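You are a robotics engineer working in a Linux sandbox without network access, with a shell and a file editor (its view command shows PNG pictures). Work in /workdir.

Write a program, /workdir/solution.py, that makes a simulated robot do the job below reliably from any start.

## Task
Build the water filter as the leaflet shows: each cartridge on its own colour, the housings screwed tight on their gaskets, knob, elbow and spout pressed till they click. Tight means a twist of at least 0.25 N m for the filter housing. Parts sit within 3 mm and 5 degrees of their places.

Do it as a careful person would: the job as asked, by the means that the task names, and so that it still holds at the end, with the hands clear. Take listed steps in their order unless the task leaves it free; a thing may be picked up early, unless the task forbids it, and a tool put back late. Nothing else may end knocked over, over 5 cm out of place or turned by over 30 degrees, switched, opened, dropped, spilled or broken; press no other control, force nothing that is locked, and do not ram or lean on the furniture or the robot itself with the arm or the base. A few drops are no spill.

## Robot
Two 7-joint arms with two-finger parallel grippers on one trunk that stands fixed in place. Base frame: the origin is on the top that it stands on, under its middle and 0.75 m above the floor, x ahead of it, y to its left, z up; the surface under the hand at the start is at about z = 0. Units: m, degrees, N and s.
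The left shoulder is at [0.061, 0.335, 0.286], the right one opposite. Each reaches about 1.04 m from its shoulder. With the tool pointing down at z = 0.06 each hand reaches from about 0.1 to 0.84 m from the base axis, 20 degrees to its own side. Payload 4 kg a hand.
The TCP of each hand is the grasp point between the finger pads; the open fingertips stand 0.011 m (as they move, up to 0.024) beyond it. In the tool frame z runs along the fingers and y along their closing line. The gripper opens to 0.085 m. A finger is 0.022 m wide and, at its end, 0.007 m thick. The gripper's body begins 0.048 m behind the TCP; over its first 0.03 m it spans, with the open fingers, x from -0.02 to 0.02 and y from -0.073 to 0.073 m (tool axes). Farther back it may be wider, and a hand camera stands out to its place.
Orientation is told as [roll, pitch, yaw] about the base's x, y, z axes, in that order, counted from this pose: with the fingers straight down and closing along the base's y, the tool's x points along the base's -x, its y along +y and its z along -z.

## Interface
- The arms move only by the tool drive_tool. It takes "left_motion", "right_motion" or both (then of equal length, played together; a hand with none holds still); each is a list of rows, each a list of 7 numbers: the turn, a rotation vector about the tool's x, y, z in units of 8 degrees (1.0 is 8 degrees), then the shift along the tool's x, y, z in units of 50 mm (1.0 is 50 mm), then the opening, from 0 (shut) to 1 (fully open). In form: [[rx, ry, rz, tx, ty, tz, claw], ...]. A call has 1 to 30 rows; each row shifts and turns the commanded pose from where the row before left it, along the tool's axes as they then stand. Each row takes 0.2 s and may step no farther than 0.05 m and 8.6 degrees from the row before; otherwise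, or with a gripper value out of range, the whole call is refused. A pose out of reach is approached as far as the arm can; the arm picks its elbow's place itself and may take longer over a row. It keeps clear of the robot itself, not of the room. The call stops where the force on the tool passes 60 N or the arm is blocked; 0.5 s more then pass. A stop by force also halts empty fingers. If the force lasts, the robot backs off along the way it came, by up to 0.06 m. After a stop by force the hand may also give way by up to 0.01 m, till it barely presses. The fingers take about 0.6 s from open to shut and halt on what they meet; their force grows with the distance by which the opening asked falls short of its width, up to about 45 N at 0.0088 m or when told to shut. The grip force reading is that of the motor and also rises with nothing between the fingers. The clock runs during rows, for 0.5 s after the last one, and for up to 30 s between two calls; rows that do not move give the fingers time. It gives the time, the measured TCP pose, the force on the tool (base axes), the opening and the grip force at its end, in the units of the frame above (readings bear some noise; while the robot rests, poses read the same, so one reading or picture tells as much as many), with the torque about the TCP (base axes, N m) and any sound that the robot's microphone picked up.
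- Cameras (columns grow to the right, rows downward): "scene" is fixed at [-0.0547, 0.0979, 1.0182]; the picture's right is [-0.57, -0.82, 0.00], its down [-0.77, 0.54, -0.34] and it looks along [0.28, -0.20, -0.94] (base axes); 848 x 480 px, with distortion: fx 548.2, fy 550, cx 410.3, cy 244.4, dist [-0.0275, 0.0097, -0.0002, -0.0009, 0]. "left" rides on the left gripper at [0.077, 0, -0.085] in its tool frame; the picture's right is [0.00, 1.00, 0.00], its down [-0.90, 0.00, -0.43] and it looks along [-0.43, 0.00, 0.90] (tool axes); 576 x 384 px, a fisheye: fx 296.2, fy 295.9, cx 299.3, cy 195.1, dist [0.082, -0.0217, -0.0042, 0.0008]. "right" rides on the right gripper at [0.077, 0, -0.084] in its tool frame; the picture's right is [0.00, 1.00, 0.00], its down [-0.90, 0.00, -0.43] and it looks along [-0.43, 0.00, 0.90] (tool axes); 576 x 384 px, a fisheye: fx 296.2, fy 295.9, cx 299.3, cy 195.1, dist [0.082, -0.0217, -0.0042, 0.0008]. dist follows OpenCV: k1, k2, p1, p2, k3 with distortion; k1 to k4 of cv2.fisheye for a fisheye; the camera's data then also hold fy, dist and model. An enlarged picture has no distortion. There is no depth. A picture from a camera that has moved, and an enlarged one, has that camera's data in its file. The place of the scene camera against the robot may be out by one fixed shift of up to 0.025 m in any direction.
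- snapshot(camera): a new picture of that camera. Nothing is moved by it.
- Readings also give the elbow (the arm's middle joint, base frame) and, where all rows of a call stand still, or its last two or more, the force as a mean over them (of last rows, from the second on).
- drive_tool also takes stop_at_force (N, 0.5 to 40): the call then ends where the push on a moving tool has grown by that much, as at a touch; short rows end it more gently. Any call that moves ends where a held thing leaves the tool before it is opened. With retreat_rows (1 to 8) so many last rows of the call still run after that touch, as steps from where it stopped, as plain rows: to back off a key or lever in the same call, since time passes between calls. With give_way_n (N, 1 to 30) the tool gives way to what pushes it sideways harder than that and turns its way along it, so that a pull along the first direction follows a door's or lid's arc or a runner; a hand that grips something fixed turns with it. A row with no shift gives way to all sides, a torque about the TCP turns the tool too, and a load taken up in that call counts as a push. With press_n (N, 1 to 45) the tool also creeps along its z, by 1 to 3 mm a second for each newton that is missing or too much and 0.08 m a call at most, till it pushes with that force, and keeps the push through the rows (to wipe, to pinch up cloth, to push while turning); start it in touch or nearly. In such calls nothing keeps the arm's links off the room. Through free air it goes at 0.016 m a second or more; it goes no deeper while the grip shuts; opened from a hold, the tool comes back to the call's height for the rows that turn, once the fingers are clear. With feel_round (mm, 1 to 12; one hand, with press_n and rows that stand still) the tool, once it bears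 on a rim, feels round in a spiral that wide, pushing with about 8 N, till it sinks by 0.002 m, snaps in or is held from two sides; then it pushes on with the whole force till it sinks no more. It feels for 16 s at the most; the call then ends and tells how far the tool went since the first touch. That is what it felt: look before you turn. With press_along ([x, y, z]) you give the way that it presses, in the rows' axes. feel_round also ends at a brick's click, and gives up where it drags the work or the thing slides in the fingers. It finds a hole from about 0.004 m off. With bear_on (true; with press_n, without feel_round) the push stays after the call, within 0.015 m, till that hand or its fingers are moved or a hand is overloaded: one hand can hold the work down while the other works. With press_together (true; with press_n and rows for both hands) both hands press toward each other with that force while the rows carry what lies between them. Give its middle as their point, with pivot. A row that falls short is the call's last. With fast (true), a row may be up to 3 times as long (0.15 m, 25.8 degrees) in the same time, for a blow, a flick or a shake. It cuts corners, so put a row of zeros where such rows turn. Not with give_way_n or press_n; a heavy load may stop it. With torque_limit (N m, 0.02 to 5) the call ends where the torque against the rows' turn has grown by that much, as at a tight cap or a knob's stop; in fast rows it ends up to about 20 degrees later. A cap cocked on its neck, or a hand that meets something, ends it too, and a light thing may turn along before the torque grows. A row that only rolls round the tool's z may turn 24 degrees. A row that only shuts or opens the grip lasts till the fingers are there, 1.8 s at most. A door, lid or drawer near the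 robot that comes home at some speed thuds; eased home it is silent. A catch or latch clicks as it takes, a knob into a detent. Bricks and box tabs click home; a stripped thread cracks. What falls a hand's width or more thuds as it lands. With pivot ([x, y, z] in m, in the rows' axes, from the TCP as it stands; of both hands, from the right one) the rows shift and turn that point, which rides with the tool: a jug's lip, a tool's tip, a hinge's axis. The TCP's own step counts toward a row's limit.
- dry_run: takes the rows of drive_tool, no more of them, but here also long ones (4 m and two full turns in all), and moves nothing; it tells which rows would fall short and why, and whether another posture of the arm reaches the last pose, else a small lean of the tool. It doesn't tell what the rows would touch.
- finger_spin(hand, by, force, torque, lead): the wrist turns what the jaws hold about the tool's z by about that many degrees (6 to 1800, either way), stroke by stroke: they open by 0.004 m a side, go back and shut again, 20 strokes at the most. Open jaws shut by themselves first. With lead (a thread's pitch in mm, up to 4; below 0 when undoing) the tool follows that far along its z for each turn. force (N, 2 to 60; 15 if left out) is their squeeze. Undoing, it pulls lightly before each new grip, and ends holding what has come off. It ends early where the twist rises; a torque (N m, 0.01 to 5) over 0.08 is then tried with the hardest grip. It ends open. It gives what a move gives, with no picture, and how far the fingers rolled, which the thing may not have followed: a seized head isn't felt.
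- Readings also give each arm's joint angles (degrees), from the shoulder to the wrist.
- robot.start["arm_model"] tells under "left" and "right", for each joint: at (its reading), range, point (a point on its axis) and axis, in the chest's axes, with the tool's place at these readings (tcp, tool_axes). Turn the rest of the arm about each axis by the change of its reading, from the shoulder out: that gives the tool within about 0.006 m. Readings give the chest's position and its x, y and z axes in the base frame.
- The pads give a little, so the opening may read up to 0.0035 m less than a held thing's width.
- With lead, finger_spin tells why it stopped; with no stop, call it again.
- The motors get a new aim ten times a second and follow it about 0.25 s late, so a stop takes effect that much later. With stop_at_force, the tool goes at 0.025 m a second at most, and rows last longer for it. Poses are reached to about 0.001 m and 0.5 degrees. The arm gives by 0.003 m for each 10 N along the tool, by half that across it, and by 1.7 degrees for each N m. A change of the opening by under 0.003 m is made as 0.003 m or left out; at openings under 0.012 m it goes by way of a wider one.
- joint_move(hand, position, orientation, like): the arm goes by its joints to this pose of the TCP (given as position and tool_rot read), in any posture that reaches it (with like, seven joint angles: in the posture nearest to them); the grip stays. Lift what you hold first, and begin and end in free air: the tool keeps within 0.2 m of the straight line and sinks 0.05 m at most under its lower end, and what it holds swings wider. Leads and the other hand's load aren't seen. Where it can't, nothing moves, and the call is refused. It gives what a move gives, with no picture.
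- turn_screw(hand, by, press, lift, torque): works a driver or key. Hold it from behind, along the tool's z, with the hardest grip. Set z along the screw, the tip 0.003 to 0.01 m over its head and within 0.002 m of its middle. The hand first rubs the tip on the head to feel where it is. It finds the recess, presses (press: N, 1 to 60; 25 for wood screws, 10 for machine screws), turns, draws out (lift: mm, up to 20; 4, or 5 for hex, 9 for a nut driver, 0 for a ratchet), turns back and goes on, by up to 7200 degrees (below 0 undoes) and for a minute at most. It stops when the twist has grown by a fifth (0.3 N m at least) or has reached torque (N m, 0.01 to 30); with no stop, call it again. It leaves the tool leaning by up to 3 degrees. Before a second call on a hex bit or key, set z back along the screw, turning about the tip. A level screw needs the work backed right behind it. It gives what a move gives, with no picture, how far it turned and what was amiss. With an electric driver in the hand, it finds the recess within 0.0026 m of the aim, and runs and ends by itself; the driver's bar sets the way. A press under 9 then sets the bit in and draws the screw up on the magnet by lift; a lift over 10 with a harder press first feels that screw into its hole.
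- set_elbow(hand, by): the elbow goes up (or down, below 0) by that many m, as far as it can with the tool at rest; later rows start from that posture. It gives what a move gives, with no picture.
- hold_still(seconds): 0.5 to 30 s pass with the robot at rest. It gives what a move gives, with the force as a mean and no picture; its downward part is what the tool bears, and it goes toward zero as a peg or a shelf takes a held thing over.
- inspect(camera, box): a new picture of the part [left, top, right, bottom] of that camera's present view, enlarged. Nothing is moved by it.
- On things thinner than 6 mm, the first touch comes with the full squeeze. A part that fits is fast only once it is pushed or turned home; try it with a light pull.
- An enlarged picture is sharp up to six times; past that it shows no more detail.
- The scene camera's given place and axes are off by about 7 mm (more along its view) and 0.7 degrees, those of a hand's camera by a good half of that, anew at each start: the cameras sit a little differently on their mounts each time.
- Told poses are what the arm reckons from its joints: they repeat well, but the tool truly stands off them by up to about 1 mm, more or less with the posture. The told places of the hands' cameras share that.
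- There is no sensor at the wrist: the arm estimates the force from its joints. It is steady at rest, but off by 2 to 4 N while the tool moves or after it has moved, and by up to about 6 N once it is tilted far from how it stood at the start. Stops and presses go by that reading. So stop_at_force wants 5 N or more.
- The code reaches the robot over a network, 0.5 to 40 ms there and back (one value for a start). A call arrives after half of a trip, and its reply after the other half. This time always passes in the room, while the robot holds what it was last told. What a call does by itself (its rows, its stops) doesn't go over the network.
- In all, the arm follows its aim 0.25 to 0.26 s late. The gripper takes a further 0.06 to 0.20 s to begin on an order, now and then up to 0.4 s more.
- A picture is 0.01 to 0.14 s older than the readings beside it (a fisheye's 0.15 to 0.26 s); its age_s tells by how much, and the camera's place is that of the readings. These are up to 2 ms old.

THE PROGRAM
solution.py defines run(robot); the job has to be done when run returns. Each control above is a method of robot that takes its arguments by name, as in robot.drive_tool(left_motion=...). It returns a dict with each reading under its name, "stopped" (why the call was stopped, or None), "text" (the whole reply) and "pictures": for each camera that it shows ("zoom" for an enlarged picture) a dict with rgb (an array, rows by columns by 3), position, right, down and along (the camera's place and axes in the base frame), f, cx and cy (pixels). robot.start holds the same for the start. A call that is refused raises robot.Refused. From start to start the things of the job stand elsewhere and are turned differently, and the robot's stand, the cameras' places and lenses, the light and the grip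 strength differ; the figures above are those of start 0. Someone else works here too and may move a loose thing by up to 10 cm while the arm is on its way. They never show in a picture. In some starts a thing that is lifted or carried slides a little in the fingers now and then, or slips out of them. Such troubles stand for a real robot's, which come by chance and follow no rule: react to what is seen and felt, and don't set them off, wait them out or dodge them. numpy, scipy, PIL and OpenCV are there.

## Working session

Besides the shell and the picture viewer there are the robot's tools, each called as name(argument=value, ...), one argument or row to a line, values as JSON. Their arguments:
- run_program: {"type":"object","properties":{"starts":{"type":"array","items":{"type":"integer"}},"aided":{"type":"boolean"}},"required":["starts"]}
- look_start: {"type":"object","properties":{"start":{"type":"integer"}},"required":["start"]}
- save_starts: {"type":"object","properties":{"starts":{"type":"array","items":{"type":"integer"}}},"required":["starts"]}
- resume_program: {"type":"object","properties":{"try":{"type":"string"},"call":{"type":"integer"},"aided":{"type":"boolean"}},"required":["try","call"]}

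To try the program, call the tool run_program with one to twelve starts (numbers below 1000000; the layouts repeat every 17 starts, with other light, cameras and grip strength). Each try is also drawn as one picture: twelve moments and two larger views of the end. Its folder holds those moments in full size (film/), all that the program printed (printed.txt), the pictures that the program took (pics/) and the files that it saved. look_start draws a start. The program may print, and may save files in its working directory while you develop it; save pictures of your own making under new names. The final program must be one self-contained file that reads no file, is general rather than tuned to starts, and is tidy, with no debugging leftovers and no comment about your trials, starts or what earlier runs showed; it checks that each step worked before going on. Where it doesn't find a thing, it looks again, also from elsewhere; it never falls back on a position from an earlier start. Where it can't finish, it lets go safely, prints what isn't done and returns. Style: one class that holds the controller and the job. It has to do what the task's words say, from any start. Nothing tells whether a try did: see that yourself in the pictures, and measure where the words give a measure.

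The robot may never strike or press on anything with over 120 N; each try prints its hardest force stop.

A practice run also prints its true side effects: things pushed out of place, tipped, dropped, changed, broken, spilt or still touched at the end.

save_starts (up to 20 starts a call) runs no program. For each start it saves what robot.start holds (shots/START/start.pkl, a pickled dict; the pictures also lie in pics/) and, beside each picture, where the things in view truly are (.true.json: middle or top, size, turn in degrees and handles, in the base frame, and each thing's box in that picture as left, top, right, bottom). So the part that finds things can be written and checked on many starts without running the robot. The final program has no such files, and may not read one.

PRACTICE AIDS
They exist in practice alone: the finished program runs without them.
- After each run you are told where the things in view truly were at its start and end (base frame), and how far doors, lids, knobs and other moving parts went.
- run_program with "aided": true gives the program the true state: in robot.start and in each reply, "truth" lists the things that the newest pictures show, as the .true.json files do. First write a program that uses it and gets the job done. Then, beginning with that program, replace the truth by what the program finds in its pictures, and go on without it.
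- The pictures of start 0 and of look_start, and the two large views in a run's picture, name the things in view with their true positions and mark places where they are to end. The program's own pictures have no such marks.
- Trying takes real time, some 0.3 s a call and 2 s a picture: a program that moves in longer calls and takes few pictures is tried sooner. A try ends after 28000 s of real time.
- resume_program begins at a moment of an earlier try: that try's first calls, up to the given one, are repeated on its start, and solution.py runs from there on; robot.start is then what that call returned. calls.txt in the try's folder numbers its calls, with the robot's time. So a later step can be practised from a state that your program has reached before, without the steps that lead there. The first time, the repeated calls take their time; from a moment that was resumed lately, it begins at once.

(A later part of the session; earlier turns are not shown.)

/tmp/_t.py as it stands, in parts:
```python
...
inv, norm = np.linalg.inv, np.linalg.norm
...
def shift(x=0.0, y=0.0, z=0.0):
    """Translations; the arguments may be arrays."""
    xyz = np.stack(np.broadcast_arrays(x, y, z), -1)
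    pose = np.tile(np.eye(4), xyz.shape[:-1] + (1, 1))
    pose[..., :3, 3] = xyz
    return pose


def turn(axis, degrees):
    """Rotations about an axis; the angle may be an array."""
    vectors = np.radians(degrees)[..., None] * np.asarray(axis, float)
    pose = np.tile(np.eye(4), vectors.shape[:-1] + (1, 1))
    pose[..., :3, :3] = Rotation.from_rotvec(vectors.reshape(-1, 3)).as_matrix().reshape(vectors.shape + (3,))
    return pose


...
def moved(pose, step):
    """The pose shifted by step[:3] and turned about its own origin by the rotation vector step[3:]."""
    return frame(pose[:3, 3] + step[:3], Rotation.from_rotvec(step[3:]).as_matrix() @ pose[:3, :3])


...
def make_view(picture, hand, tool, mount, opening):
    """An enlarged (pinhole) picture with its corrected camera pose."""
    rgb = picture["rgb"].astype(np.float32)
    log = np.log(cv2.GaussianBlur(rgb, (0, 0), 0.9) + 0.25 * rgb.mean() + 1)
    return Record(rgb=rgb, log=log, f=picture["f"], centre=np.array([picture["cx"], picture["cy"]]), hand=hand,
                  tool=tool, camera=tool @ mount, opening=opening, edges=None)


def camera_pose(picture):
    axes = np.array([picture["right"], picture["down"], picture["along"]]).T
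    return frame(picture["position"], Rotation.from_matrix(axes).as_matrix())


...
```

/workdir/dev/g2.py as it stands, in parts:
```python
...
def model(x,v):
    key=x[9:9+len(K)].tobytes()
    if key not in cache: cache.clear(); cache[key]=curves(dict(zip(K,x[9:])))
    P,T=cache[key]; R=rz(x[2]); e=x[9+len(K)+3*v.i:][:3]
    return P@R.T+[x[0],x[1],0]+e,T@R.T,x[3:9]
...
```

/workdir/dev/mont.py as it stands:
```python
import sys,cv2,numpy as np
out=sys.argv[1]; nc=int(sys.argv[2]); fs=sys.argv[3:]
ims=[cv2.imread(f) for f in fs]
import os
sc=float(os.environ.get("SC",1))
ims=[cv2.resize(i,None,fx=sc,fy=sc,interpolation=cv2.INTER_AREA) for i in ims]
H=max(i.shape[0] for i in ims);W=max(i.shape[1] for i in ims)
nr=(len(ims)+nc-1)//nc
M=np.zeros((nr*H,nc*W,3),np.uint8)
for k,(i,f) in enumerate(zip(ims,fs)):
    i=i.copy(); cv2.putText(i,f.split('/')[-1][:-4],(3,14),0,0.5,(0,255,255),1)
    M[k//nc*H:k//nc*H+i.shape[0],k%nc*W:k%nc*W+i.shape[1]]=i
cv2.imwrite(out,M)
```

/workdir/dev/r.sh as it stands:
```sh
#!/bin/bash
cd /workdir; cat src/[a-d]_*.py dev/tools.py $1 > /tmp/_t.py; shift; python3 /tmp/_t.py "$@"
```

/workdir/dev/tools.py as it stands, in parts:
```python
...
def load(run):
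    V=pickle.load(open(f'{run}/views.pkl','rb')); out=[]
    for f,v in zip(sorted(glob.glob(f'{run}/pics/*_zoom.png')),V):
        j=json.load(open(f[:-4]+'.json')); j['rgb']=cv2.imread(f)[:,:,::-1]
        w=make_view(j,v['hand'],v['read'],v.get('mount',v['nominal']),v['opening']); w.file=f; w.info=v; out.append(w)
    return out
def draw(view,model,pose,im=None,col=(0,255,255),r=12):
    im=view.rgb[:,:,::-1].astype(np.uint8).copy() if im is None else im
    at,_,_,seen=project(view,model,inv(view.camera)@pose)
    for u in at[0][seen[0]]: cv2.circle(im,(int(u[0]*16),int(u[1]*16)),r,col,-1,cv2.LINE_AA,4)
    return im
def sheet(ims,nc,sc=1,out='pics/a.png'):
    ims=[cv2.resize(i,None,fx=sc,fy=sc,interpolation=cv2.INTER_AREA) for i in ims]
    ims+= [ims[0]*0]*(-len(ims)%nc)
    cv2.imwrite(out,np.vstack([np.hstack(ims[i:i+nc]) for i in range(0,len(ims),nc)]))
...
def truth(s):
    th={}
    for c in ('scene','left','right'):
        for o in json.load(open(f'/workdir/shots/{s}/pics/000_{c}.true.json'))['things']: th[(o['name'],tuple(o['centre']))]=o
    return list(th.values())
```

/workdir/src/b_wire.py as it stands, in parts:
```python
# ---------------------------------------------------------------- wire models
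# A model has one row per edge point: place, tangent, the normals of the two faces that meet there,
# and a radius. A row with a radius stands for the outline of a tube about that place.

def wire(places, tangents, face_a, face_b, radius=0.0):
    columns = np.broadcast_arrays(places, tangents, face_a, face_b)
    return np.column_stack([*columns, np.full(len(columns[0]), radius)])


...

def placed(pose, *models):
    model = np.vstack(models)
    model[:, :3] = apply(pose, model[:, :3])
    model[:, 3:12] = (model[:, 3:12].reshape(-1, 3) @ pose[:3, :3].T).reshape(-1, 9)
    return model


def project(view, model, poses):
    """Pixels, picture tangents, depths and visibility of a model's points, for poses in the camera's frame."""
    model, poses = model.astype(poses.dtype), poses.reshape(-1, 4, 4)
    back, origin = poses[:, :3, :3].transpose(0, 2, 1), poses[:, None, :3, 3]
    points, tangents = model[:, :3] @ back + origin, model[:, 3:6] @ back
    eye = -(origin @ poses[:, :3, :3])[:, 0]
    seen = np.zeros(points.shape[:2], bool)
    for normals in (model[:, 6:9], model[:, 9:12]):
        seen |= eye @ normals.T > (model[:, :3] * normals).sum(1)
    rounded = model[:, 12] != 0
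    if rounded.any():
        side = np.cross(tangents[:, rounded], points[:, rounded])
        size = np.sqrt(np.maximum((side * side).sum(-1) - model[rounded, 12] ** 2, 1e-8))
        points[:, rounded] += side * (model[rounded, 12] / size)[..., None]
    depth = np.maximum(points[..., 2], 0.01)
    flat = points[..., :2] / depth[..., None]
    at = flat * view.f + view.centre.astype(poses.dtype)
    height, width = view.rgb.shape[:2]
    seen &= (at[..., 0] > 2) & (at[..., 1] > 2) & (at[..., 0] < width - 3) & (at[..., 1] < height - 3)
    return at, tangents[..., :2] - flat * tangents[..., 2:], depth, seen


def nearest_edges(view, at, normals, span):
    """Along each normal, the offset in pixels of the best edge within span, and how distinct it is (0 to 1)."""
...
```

View /workdir/pics/a.png

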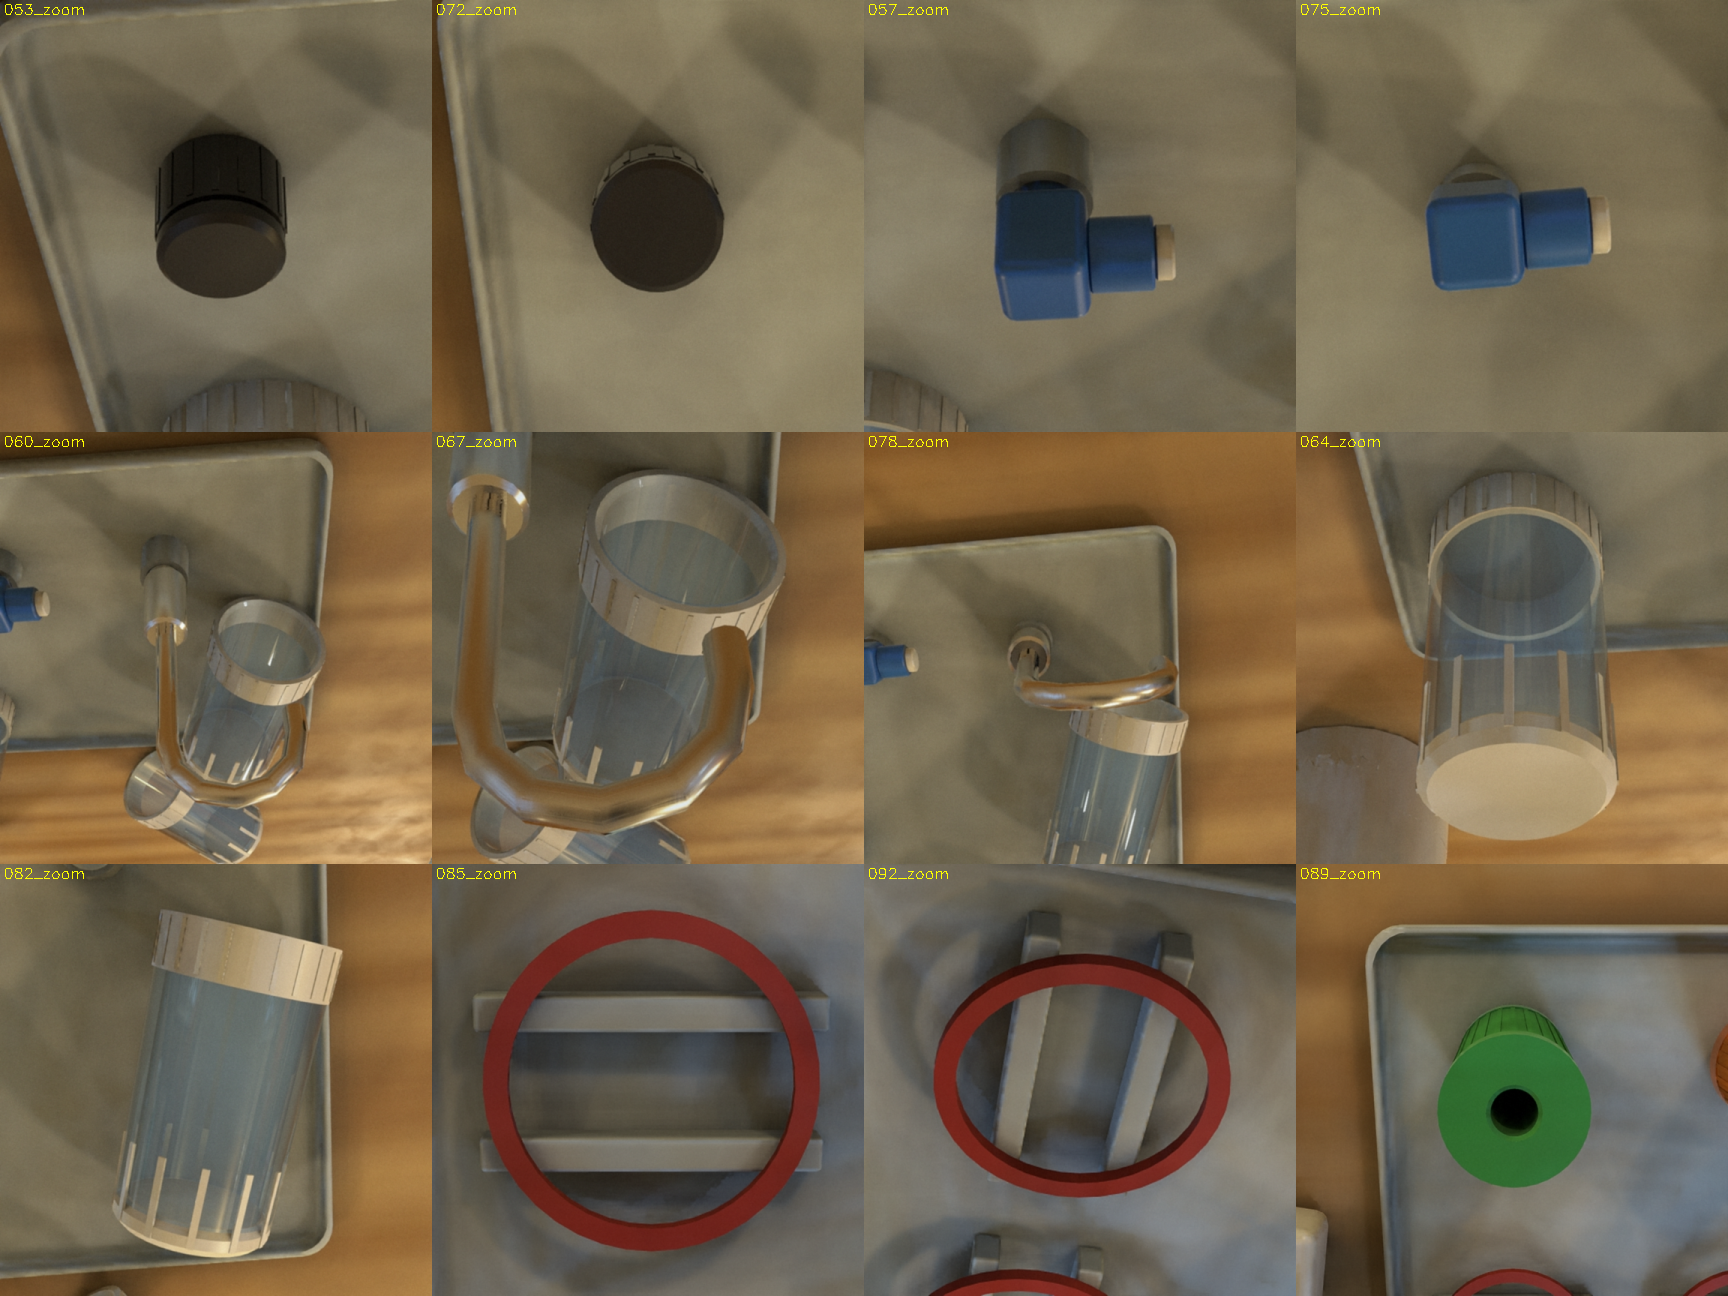

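```bash
cd /workdir && python3 - <<'E'
s=open('src/b_wire.py').read()
s=s.replace('''# A model has one row per edge point: place, tangent, the normals of the two faces that meet there,
# and a radius. A row with a radius stands for the outline of a tube about that place.
''','''# A model has one row per edge point: place, tangent, the normals of the two faces that meet there,
# and a radius. A row with a radius stands for the outline of a rounded edge or tube about that place.
''')
s=s[:s.index('def wire(')]+'''def wire(places, tangents, face_a, face_b, radius):
    rows = np.column_stack(np.broadcast_arrays(places, tangents, face_a, face_b))
    return np.vstack([np.column_stack([rows, np.full(len(rows), r)]) for r in np.unique([radius, -radius])])


def ring(z, radius, up=1, out=1, count=24, rounding=0.0):
    """A circle about z, between a flat face that looks up or down and a wall that looks out or in."""
    radial = turn(Z, np.arange(count) * 360 / count)[:, :3, 0]
    return wire(z * Z + radius * radial, np.cross(Z, radial), up * Z, out * radial, rounding)


def edge(a, b, face_a, face_b, count=8, rounding=0.0):
    a, way = np.array(a, float), np.subtract(b, a)
    return wire(a + np.outer(np.arange(0.5, count) / count, way), way / norm(way), face_a, face_b, rounding)


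def tube(a, b, radius, count=8):
    return edge(a, b, 0 * Z, 0 * Z, count, radius)


def rectangle(x, y, z, up=1, count=8, rounding=0.0):
    """The four level edges of a block with these half widths."""
    return np.vstack([placed(turn(Z, 90 * k), edge((a, -b, z), (a, b, z), up * Z, X, count, rounding))
                      for k, (a, b) in enumerate(2 * [(x, y), (y, x)])])


'''+s[s.index('def placed('):]
s=s.replace('''        points[:, rounded] += side * (model[rounded, 12] / size)[..., None]
''','''        side *= (model[rounded, 12] / size)[..., None]
        points[:, rounded] += side
        side = side @ poses[:, :3, :3]
        seen[:, rounded] = np.minimum(*((side * model[rounded, k:k + 3]).sum(-1) for k in (6, 9))) > -3e-4
''')
open('src/b_wire.py','w').write(s)
E
cat >> dev/tools.py <<'E'
def told(f,corr=np.zeros(6)):
    j=json.load(open(f[:-4]+'.json')); j['rgb']=cv2.imread(f)[:,:,::-1]
    v=make_view(j,'right',camera_pose(j),moved(np.eye(4),corr),0.085); v.file=f; return v
def fitdims(views,build,g,pose,psig,free,spans,gsig=0.002):
    """build(g)->model ; pose may be list per view"""
    K=list(free); x=np.zeros(6+len(K)); sig=np.r_[np.maximum(psig,1e-7),[gsig]*len(K)]
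    def M(x): return build({**g,**{k:g[k]+d for k,d in zip(K,x[6:])}}),moved(pose,x[:6])
    for span in spans:
        J,O,W,S=[],[],[],[]
        ms=[M(x+e) for e in 1e-6*np.eye(len(x)+1,len(x),-1)]
        for v in views:
            pr=[project(v,m,inv(v.camera)@p) for m,p in ms]
            at,t,d,seen=[a[0] for a in pr[0]]; u=np.flatnonzero(seen)
            if getattr(v,'mask',None) is not None: u=u[v.mask[at[u,1].astype(int),at[u,0].astype(int)]==0]
            if len(u)<5: continue
            n=t[u,::-1]*[1,-1]/norm(t[u],axis=1,keepdims=True); w=max(span*v.f/np.median(d[u]),2)
            o,wt=nearest_edges(v,at[u],n,w)
            J.append(np.array([((p[0][0][u]-at[u])*n).sum(1)/1e-6 for p in pr[1:]]).T); O.append(o); W.append(wt); S.append(np.full(len(u),w))
        J,O,W,S=map(np.concatenate,(J,O,W,S)); st=np.zeros(len(x))
        for part in (1,.7,.5,.35,.25,.25):
            tr=W/(1+((O-J@st)/(part*S))**2)**2/(0.4*S)**2
            st=np.linalg.solve(J.T@(tr[:,None]*J)+np.diag(sig**-2),J.T@(tr*O)-x/sig**2)
        x+=st
    print('share %.2f'%np.mean((W>.2)&(abs(O-J@st)<.6*S)),'pose',(x[:3]*1e3).round(2),np.degrees(x[3:6]).round(2),{k:round(float(g[k]+d)*1e3,2) for k,d in zip(K,x[6:])})
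    return M(x)
E
cat > /tmp/s.py <<'E'
c=np.load('dev/x2.npy')[3:9]
P=lambda *k:[told('runs/004_start2/pics/%03d_zoom.png'%i,c) for i in k]
for o in truth(2): print(o['name'],o['centre'],o.get('yaw'))
ims=[]
def knob(g): return np.vstack([ring(g['h']-g['c'],g['r']-g['c'],rounding=g['c']),tube((0,0,0.002),(0,0,0.018),g['rr'],5),ring(0,g['rr'],-1)])
V=P(53,72)
m,p=fitdims(V,knob,dict(h=.022,r=.0125,c=.001,rr=.0128),shift(.305,-.415,.004),[.003,.003,1e-4,0,0,0],['h','r','rr'],[.002,.001,.0007,.0005,.0004])
ims+=[draw(v,m,p) for v in V]
def elbow(g):
    a=g['a']-g['c']; c=g['c']; zc=g['z']
    return np.vstack([rectangle(a,a,zc+a,1,5,c),rectangle(a,a,zc-a,-1,5,c),*[placed(turn(Z,90*k),edge((a,a,zc-a),(a,a,zc+a),X,Y,5,c)) for k in range(4)],
      placed(shift(z=zc)@turn(X,-90),tube((0,0,.01),(0,0,g['n']-.001),g['nr'],5),ring(g['n'],g['nr'],count=16),ring(g['w'],g['wr'],count=16))])
V=P(57,75)
m,p=fitdims(V,elbow,dict(a=.009,c=.002,z=.029,n=.022,nr=.0075,w=.026,wr=.0055),shift(.305,-.4805,.004)@turn(Z,180),[.003,.003,1e-4,0,0,.1],['a','z','n','nr','w','wr','c'],[.002,.001,.0007,.0005,.0004],.001)
ims+=[draw(v,m,p) for v in V]
def spout(g):
    R=g['R']; pts=[(0,0,g['s']+.003)]+[(0,R-R*np.cos(a),g['z']+R*np.sin(a)) for a in np.radians(np.arange(0,181,30))]+[(0,2*R,g['z']-g['e'])]
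    return np.vstack([tube(a,b,g['r'],12 if i==0 else 3) for i,(a,b) in enumerate(zip(pts,pts[1:]))]+[tube((0,0,.02),(0,0,g['s']-.002),g['sr'],5),ring(g['s'],g['sr'],count=16)])
V=P(60,67,78)
m,p=fitdims(V,spout,dict(R=.025,z=.1115,e=.01,r=.0048,s=.04,sr=.0095),shift(.305,-.56,.004)@turn(Z,180)@turn(X,-3),[.003,.003,1e-4,.03,.03,.1],['R','z','r','s','sr'],[.004,.003,.002,.001,.0007,.0005,.0004])
ims+=[draw(v,m,p) for v in V]
def hous(g): return np.vstack([ring(0,g['r'],-1),ring(g['c'],g['r']),tube((0,0,.017),(0,0,.07),g['b']),ring(g['t'],g['tr']),ring(g['l'],g['lr'],-1),tube((0,0,0.001),(0,0,.013),g['r'],3)])
V=P(64)
m,p=fitdims(V,hous,dict(r=.028,c=.014,b=.0268,t=.099,tr=.026,l=.094,lr=.0268),shift(.203,-.419,.004),[.003,.003,1e-4,0,0,0],['r','c','b','t','tr','l'],[.002,.001,.0007,.0005,.0004])
ims+=[draw(v,m,p) for v in V]
sheet(ims,4,.8)
E
dev/r.sh /tmp/s.py
```

```text
water filter base [0.29, -0.193, 0.028] -99.0
housing gasket [0.297, 0.021, 0.014] 0.0
sediment cartridge [0.197, 0.105, 0.047] 0.0
housing gasket [0.297, 0.105, 0.014] 0.0
carbon cartridge [0.197, 0.189, 0.047] 0.0
housing gasket [0.297, 0.189, 0.014] 0.0
mineral cartridge [0.197, 0.021, 0.047] 0.0
filter housing [0.203, -0.419, 0.054] 180.0
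filter housing [0.094, -0.554, 0.028] -148.0
filter housing [0.226, -0.595, 0.032] -142.0
swivel spout [0.305, -0.586, 0.073] -180.0
inlet elbow [0.305, -0.489, 0.023] 180.0
tap knob [0.305, -0.415, 0.015] 180.0
water filter leaflet [0.527, -0.114, 0.133] -100.0
spray bottle trigger [0.45, -0.849, 0.097] None
filter cartridge tray [0.255, 0.105, 0.006] 0.0
share 0.89 pose [-0.49  0.58 -0.  ] [-0. -0. -0.] {'h': 20.17, 'r': 12.9, 'rr': 12.95}
share 0.78 pose [-0.28  0.64 -0.02] [ 0.    0.   -0.35] {'a': 9.13, 'z': 27.05, 'n': 22.01, 'nr': 7.32, 'w': 25.59, 'wr': 5.02, 'c': 2.2}
share 0.75 pose [ 0.2   0.68 -0.01] [-0.18 -0.26 -0.04] {'R': 24.95, 'z': 109.08, 'r': 4.32, 's': 38.19, 'sr': 9.4}
share 0.70 pose [1.03 0.44 0.  ] [-0. -0. -0.] {'r': 27.57, 'c': 14.99, 'b': 27.33, 't': 99.81, 'tr': 24.86, 'l': 95.65}
```

View /workdir/pics/a.png

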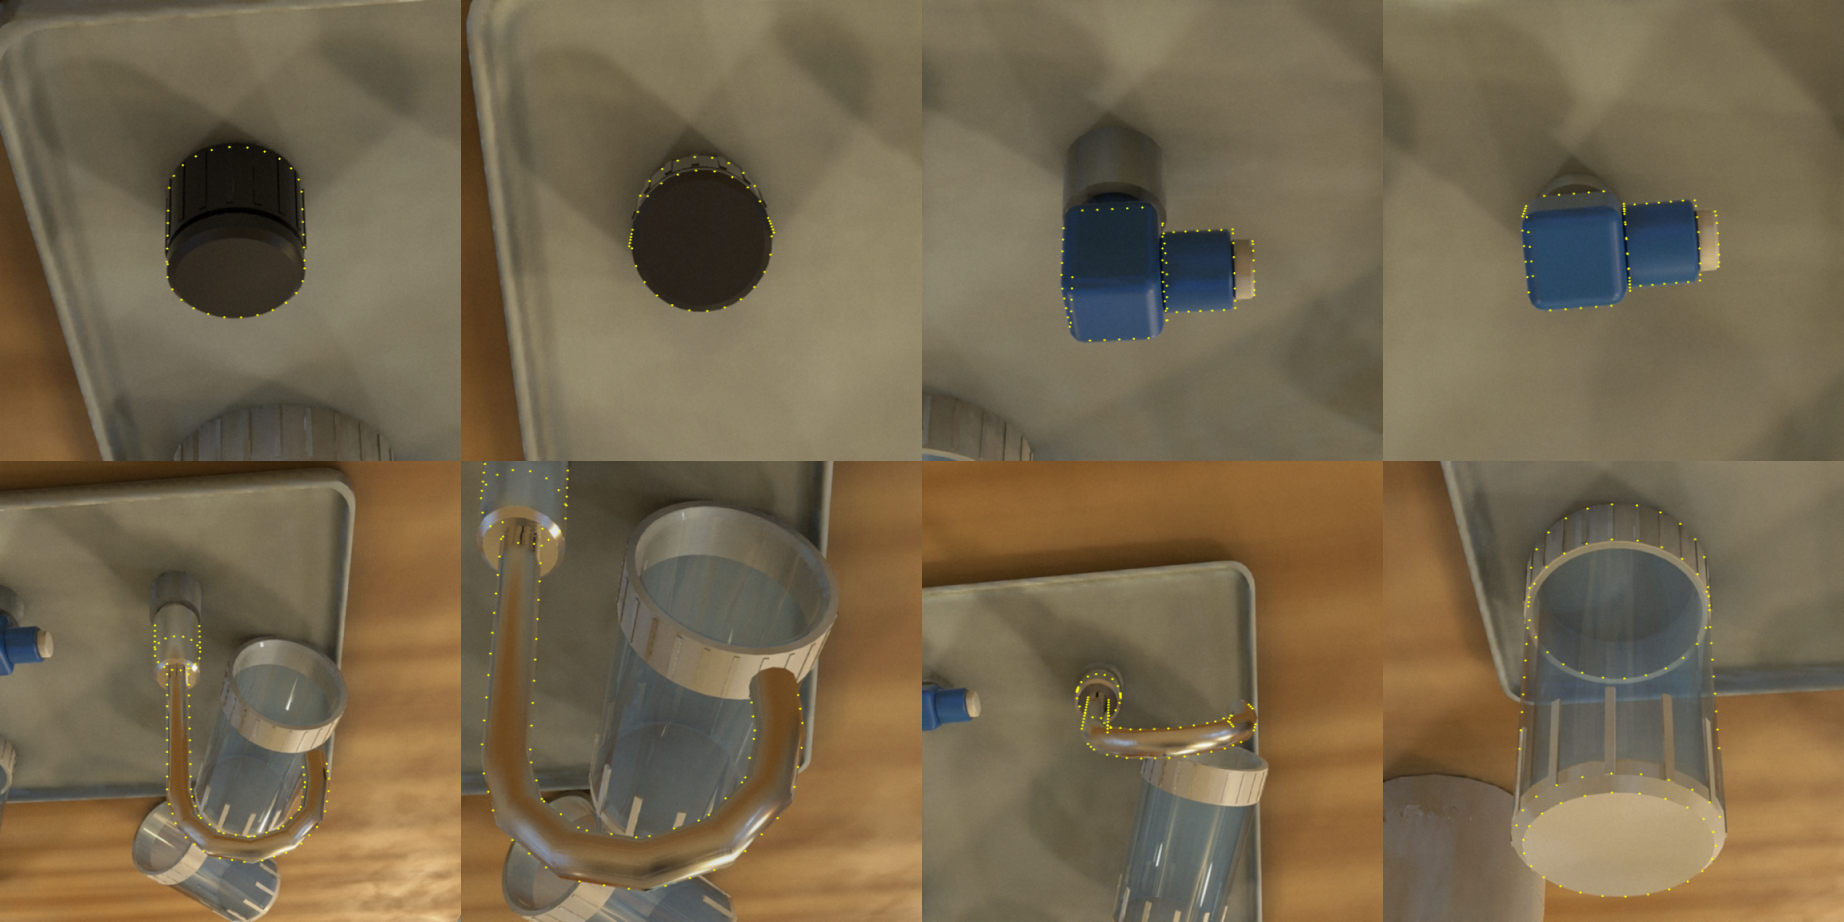

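```bash
cd /workdir && sed -i 's/\[.003,.003,1e-4,/[.003,.003,3e-3,/g; s/,\[.002,.001,.0007,.0005,.0004\]/,[.003,.002,.002,.001,.0007,.0005,.0004]/g; s/s=.04,sr/s=.045,sr/; s/e=.01,/e=.0,/; s/+\[(0,2\*R,g\[.z.\]-g\[.e.\])\]//; s/sheet(ims,4,.8)/sheet([ims[i][100:450,120:470] for i in (0,1,2,3)]+[cv2.resize(i,(350,350),interpolation=cv2.INTER_AREA) for i in ims[4:]],4,1.2)/' /tmp/s.py && dev/r.sh /tmp/s.py | tail -4; grep -h -A0 '"box"\|"zoom"' runs/004_start2/pics/053_zoom.json | cut -c1-600; cat runs/004_start2/pics/053_zoom.json runs/004_start2/pics/072_zoom.json | tr -d ' \n' | cut -c1-900
```

```text
share 0.95 pose [-0.48  0.58 -1.02] [-0. -0. -0.] {'h': 21.18, 'r': 12.9, 'rr': 12.97}
share 0.84 pose [-0.3   0.63 -1.79] [ 0.    0.   -0.33] {'a': 9.12, 'z': 28.8, 'n': 21.57, 'nr': 7.32, 'w': 25.57, 'wr': 5.05, 'c': 2.03}
share 0.83 pose [-1.05  1.09  1.01] [ 0.1   0.45 -0.71] {'R': 24.81, 'z': 108.33, 'r': 4.36, 's': 48.59, 'sr': 9.5}
share 0.73 pose [0.8  0.78 0.29] [0. 0. 0.] {'r': 28.05, 'c': 13.96, 'b': 27.75, 't': 99.37, 'tr': 24.77, 'l': 95.27}
{"position":[0.5053,-0.4335,0.195],"right":[-0.0952,-0.9954,0.0041],"down":[-0.4998,0.0513,0.8647],"along":[-0.861,0.0802,-0.5024],"f":1691.9,"cx":289.7,"cy":650.6,"age_s":0.202}{"position":[0.3506,-0.4177,0.2799],"right":[-0.0916,-0.9958,-0.0008],"down":[-0.9229,0.0846,0.3756],"along":[-0.3739,0.0352,-0.9267],"f":1687.5,"cx":283.3,"cy":661.7,"age_s":0.189}
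```

View /workdir/pics/a.png

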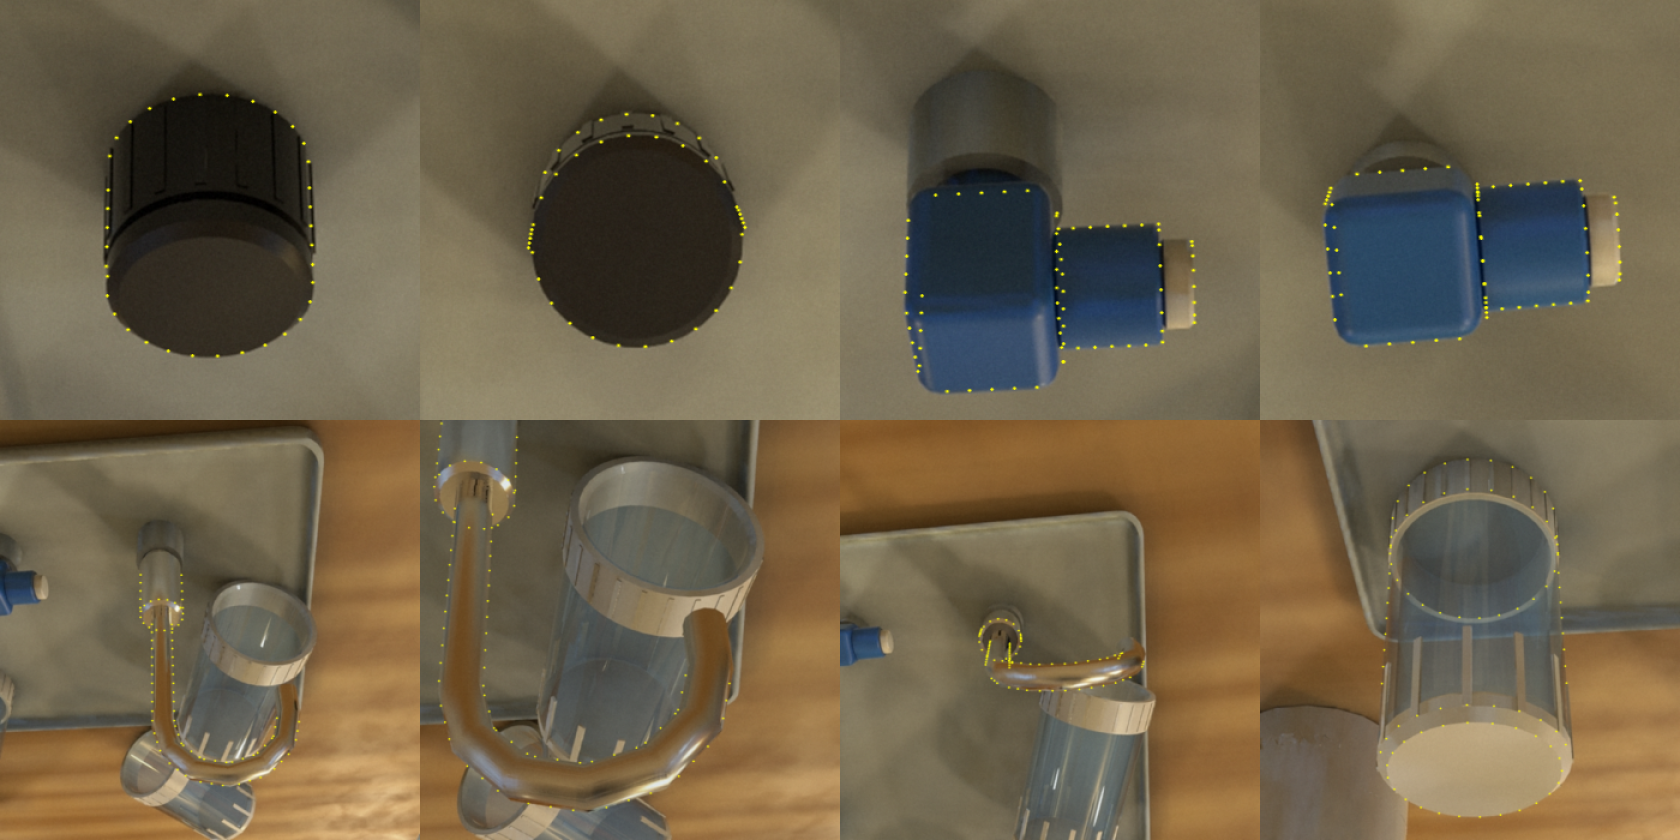

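```bash
cd /workdir && cat > /tmp/s.py <<'E'
ims=[]
for s in (0,8,11):
    V=load(f'runs/011_start{s}')
    ims+=[(255*(v.rgb[:,:,::-1]/255)**0.6).astype(np.uint8) for v in [V[1],V[2],V[5],V[6]]]
sheet(ims[:8],4,0.8)
E
dev/r.sh /tmp/s.py; ls runs/00[679]_start2/pics | grep png | tr '\n' ' '
```

```text
000_left.png 000_right.png 000_scene.png 006_zoom.png 009_zoom.png 012_zoom.png 014_zoom.png 015_right.png 021_zoom.png 022_right.png 042_zoom.png 043_right.png 047_right.png 055_zoom.png 061_zoom.png 062_right.png 070_right.png 071_right.png 080_zoom.png 082_zoom.png 084_zoom.png 086_zoom.png 089_zoom.png 091_zoom.png 093_zoom.png 095_zoom.png 096_left.png 000_left.png 000_right.png 000_scene.png 008_zoom.png 010_zoom.png 013_zoom.png 014_left.png 019_zoom.png 020_left.png 026_zoom.png 029_zoom.png 030_left.png 037_zoom.png 043_zoom.png 044_left.png 061_left.png 070_zoom.png 076_zoom.png 077_right.png 080_zoom.png 086_right.png 094_zoom.png 097_left.png 100_left.png 103_left.png 106_left.png 108_left.png 069_right.png 075_zoom.png 079_zoom.png 086_zoom.png 087_right.png 090_zoom.png 098_right.png 104_right.png 105_right.png 106_zoom.png 117_right.png 118_right.png 119_zoom.png 129_right.png 130_right.png 131_zoom.png 141_right.png 142_right.png 143_zoom.png 151_right.png 152_right.png 153_zoom.png 157_right.png 
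```

View /workdir/pics/a.png

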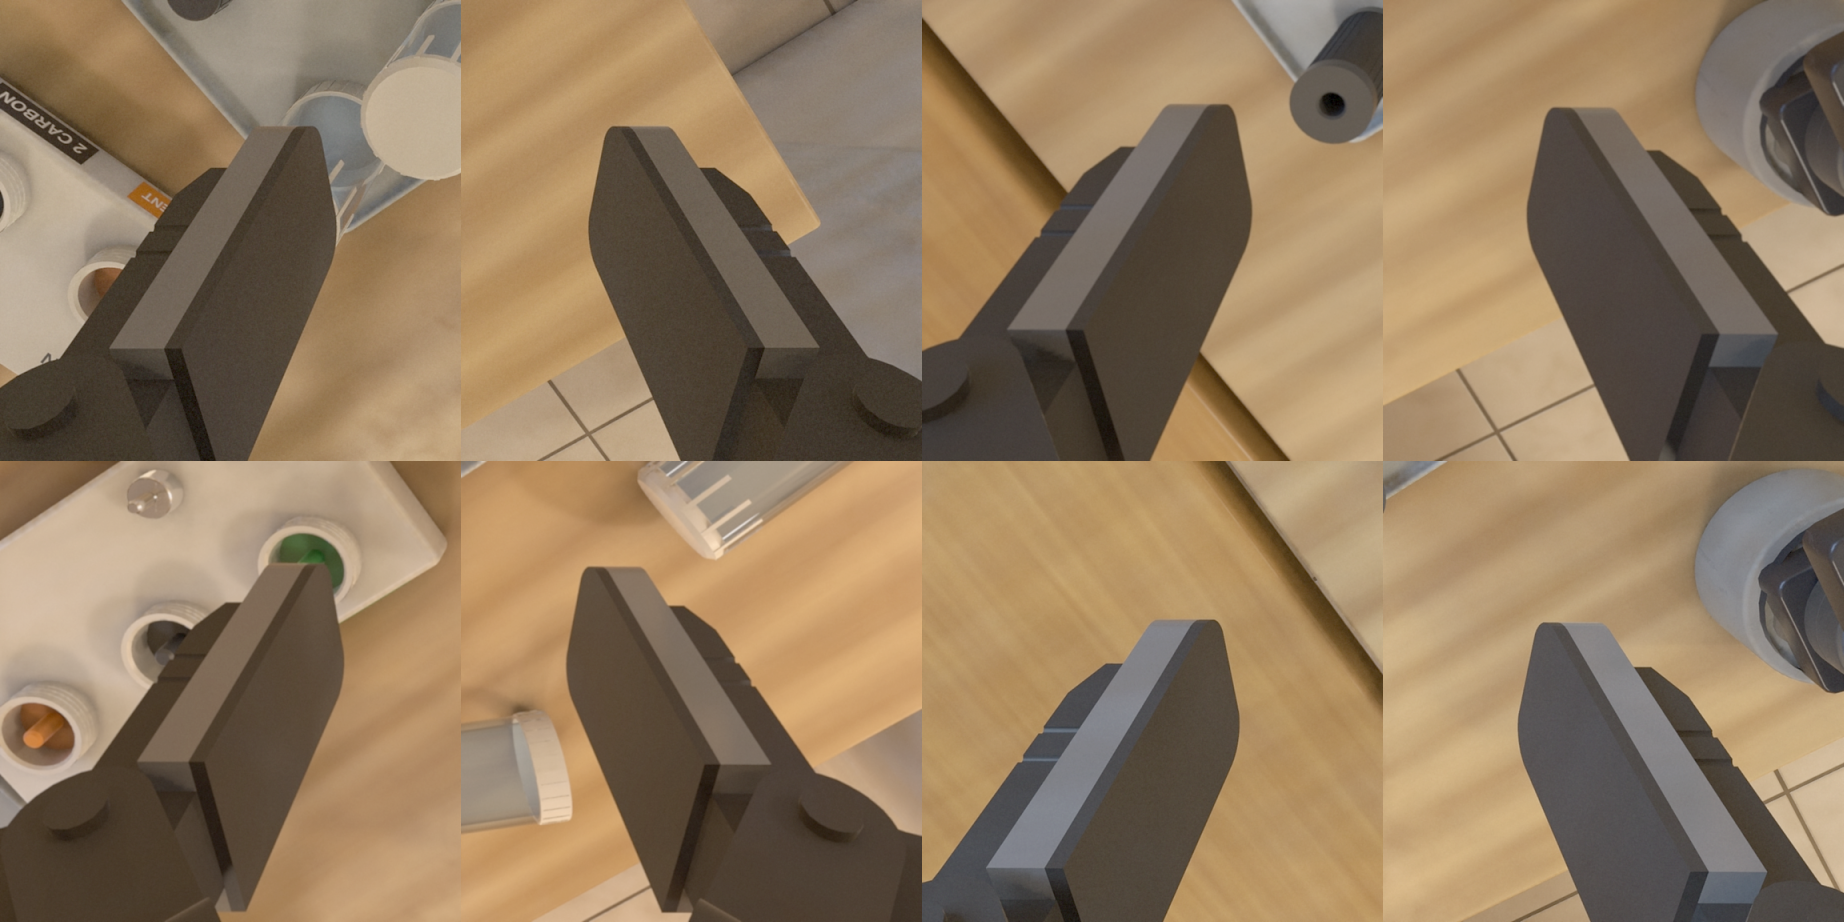

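```bash
cd /workdir && python3 - <<'E'
import pickle,json,numpy as np
d=pickle.load(open('shots/0/start.pkl','rb'))
print(d['arm_model']['left']['range'], d['arm_model']['right']['range'])
print({k:v for k,v in d['pictures']['left'].items() if k!='rgb'})
for s in range(17):
    th={}
    for c in ('scene','left','right'):
        for o in json.load(open(f'shots/{s}/pics/000_{c}.true.json'))['things']: th[o['name']]=o
    b,l=th['water filter base'],th['water filter leaflet']
    a=np.radians(b['yaw']); mx=b['centre'][0]+.14*abs(np.cos(a))+.065*abs(np.sin(a))
    a=np.radians(l['yaw']); print(s,round(mx,3),round(l['centre'][0]-.0965*abs(np.sin(a))-.21*abs(np.cos(a)),3),l['size'],end=' | ')
print(set(th))
E
cat runs/011_start8/log.txt; SC=0.7 python3 dev/mont.py pics/a.png 3 shots/{1,3,5,7,9,12}/pics/000_scene.png
```

```text
[[-175.0, 175.0], [-126.0, 126.0], [-175.0, 175.0], [2.0, 145.0], [-175.0, 175.0], [-117.0, 117.0], [-175.0, 175.0]] [[-175.0, 175.0], [-126.0, 126.0], [-175.0, 175.0], [2.0, 145.0], [-175.0, 175.0], [-117.0, 117.0], [-175.0, 175.0]]
{'position': array([0.3724, 0.0992, 0.39  ]), 'right': array([4.e-04, 1.e+00, 5.e-04]), 'down': array([ 9.028e-01, -6.000e-04,  4.299e-01]), 'along': array([ 4.299e-01,  3.000e-04, -9.028e-01]), 'f': 296.2, 'cx': 299.3, 'cy': 195.1, 'fy': 295.9, 'dist': array([ 0.082 , -0.0217, -0.0042,  0.0008]), 'model': 'fisheye', 'age_s': 0.175}
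0 0.486 0.501 [0.42, 0.193, 0.265] | 1 0.45 0.472 [0.42, 0.193, 0.265] | 2 0.376 0.395 [0.42, 0.193, 0.265] | 3 0.52 0.536 [0.42, 0.193, 0.265] | 4 0.479 0.503 [0.42, 0.193, 0.265] | 5 0.511 0.54 [0.42, 0.193, 0.265] | 6 0.42 0.445 [0.42, 0.193, 0.265] | 7 0.451 0.512 [0.42, 0.193, 0.265] | 8 0.381 0.419 [0.42, 0.193, 0.265] | 9 0.455 0.483 [0.42, 0.193, 0.265] | 10 0.456 0.504 [0.42, 0.193, 0.265] | 11 0.452 0.473 [0.42, 0.193, 0.265] | 12 0.506 0.533 [0.42, 0.193, 0.265] | 13 0.49 0.521 [0.42, 0.193, 0.265] | 14 0.443 0.474 [0.42, 0.193, 0.265] | 15 0.386 0.428 [0.42, 0.193, 0.265] | 16 0.481 0.5 [0.42, 0.193, 0.265] | {'mineral cartridge', 'inlet elbow', 'carbon cartridge', 'filter housing tray', 'housing gasket', 'sediment cartridge', 'swivel spout', 'water filter base', 'spray bottle trigger', 'tap knob', 'water filter leaflet', 'filter housing'}
right 11.8 [-35.0, -14.0, 0.0, 111.0, 0.0, 72.0, -0.0] 34 0.6 minz 0.32 maxx 0.397 None
right 17.0 [-70.0, -20.0, 0.0, 114.0, 0.0, 75.0, -0.0] 31 2.3 minz 0.353 maxx 0.281 None
left 25.1 [32.0, -17.0, -0.0, 113.0, -0.0, 73.0, 0.0] 32 1.7 minz 0.352 maxx 0.382 None
left 30.6 [59.0, 17.0, -0.0, 85.0, 0.0, 67.0, -0.0] 50 2.1 minz 0.322 maxx 0.323 None
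left 37.4 [73.0, 34.0, -0.0, 57.0, 11.0, 91.0, -102.0] 26 0.9 minz 0.322 maxx 0.311 None
left 43.6 [14.0, -27.0, -0.0, 118.0, 3.0, 78.0, -14.0] 27 0.6 minz 0.322 maxx 0.351 None
right 48.5 [30.0, -14.0, -0.0, 116.0, 0.0, 67.0, -0.0] 29 1.6 minz 0.323 maxx 0.314 None
right 56.3 [48.0, 8.0, -0.0, 96.0, 10.0, 82.0, -121.0] 35 1.1 minz 0.323 maxx 0.32 None
```

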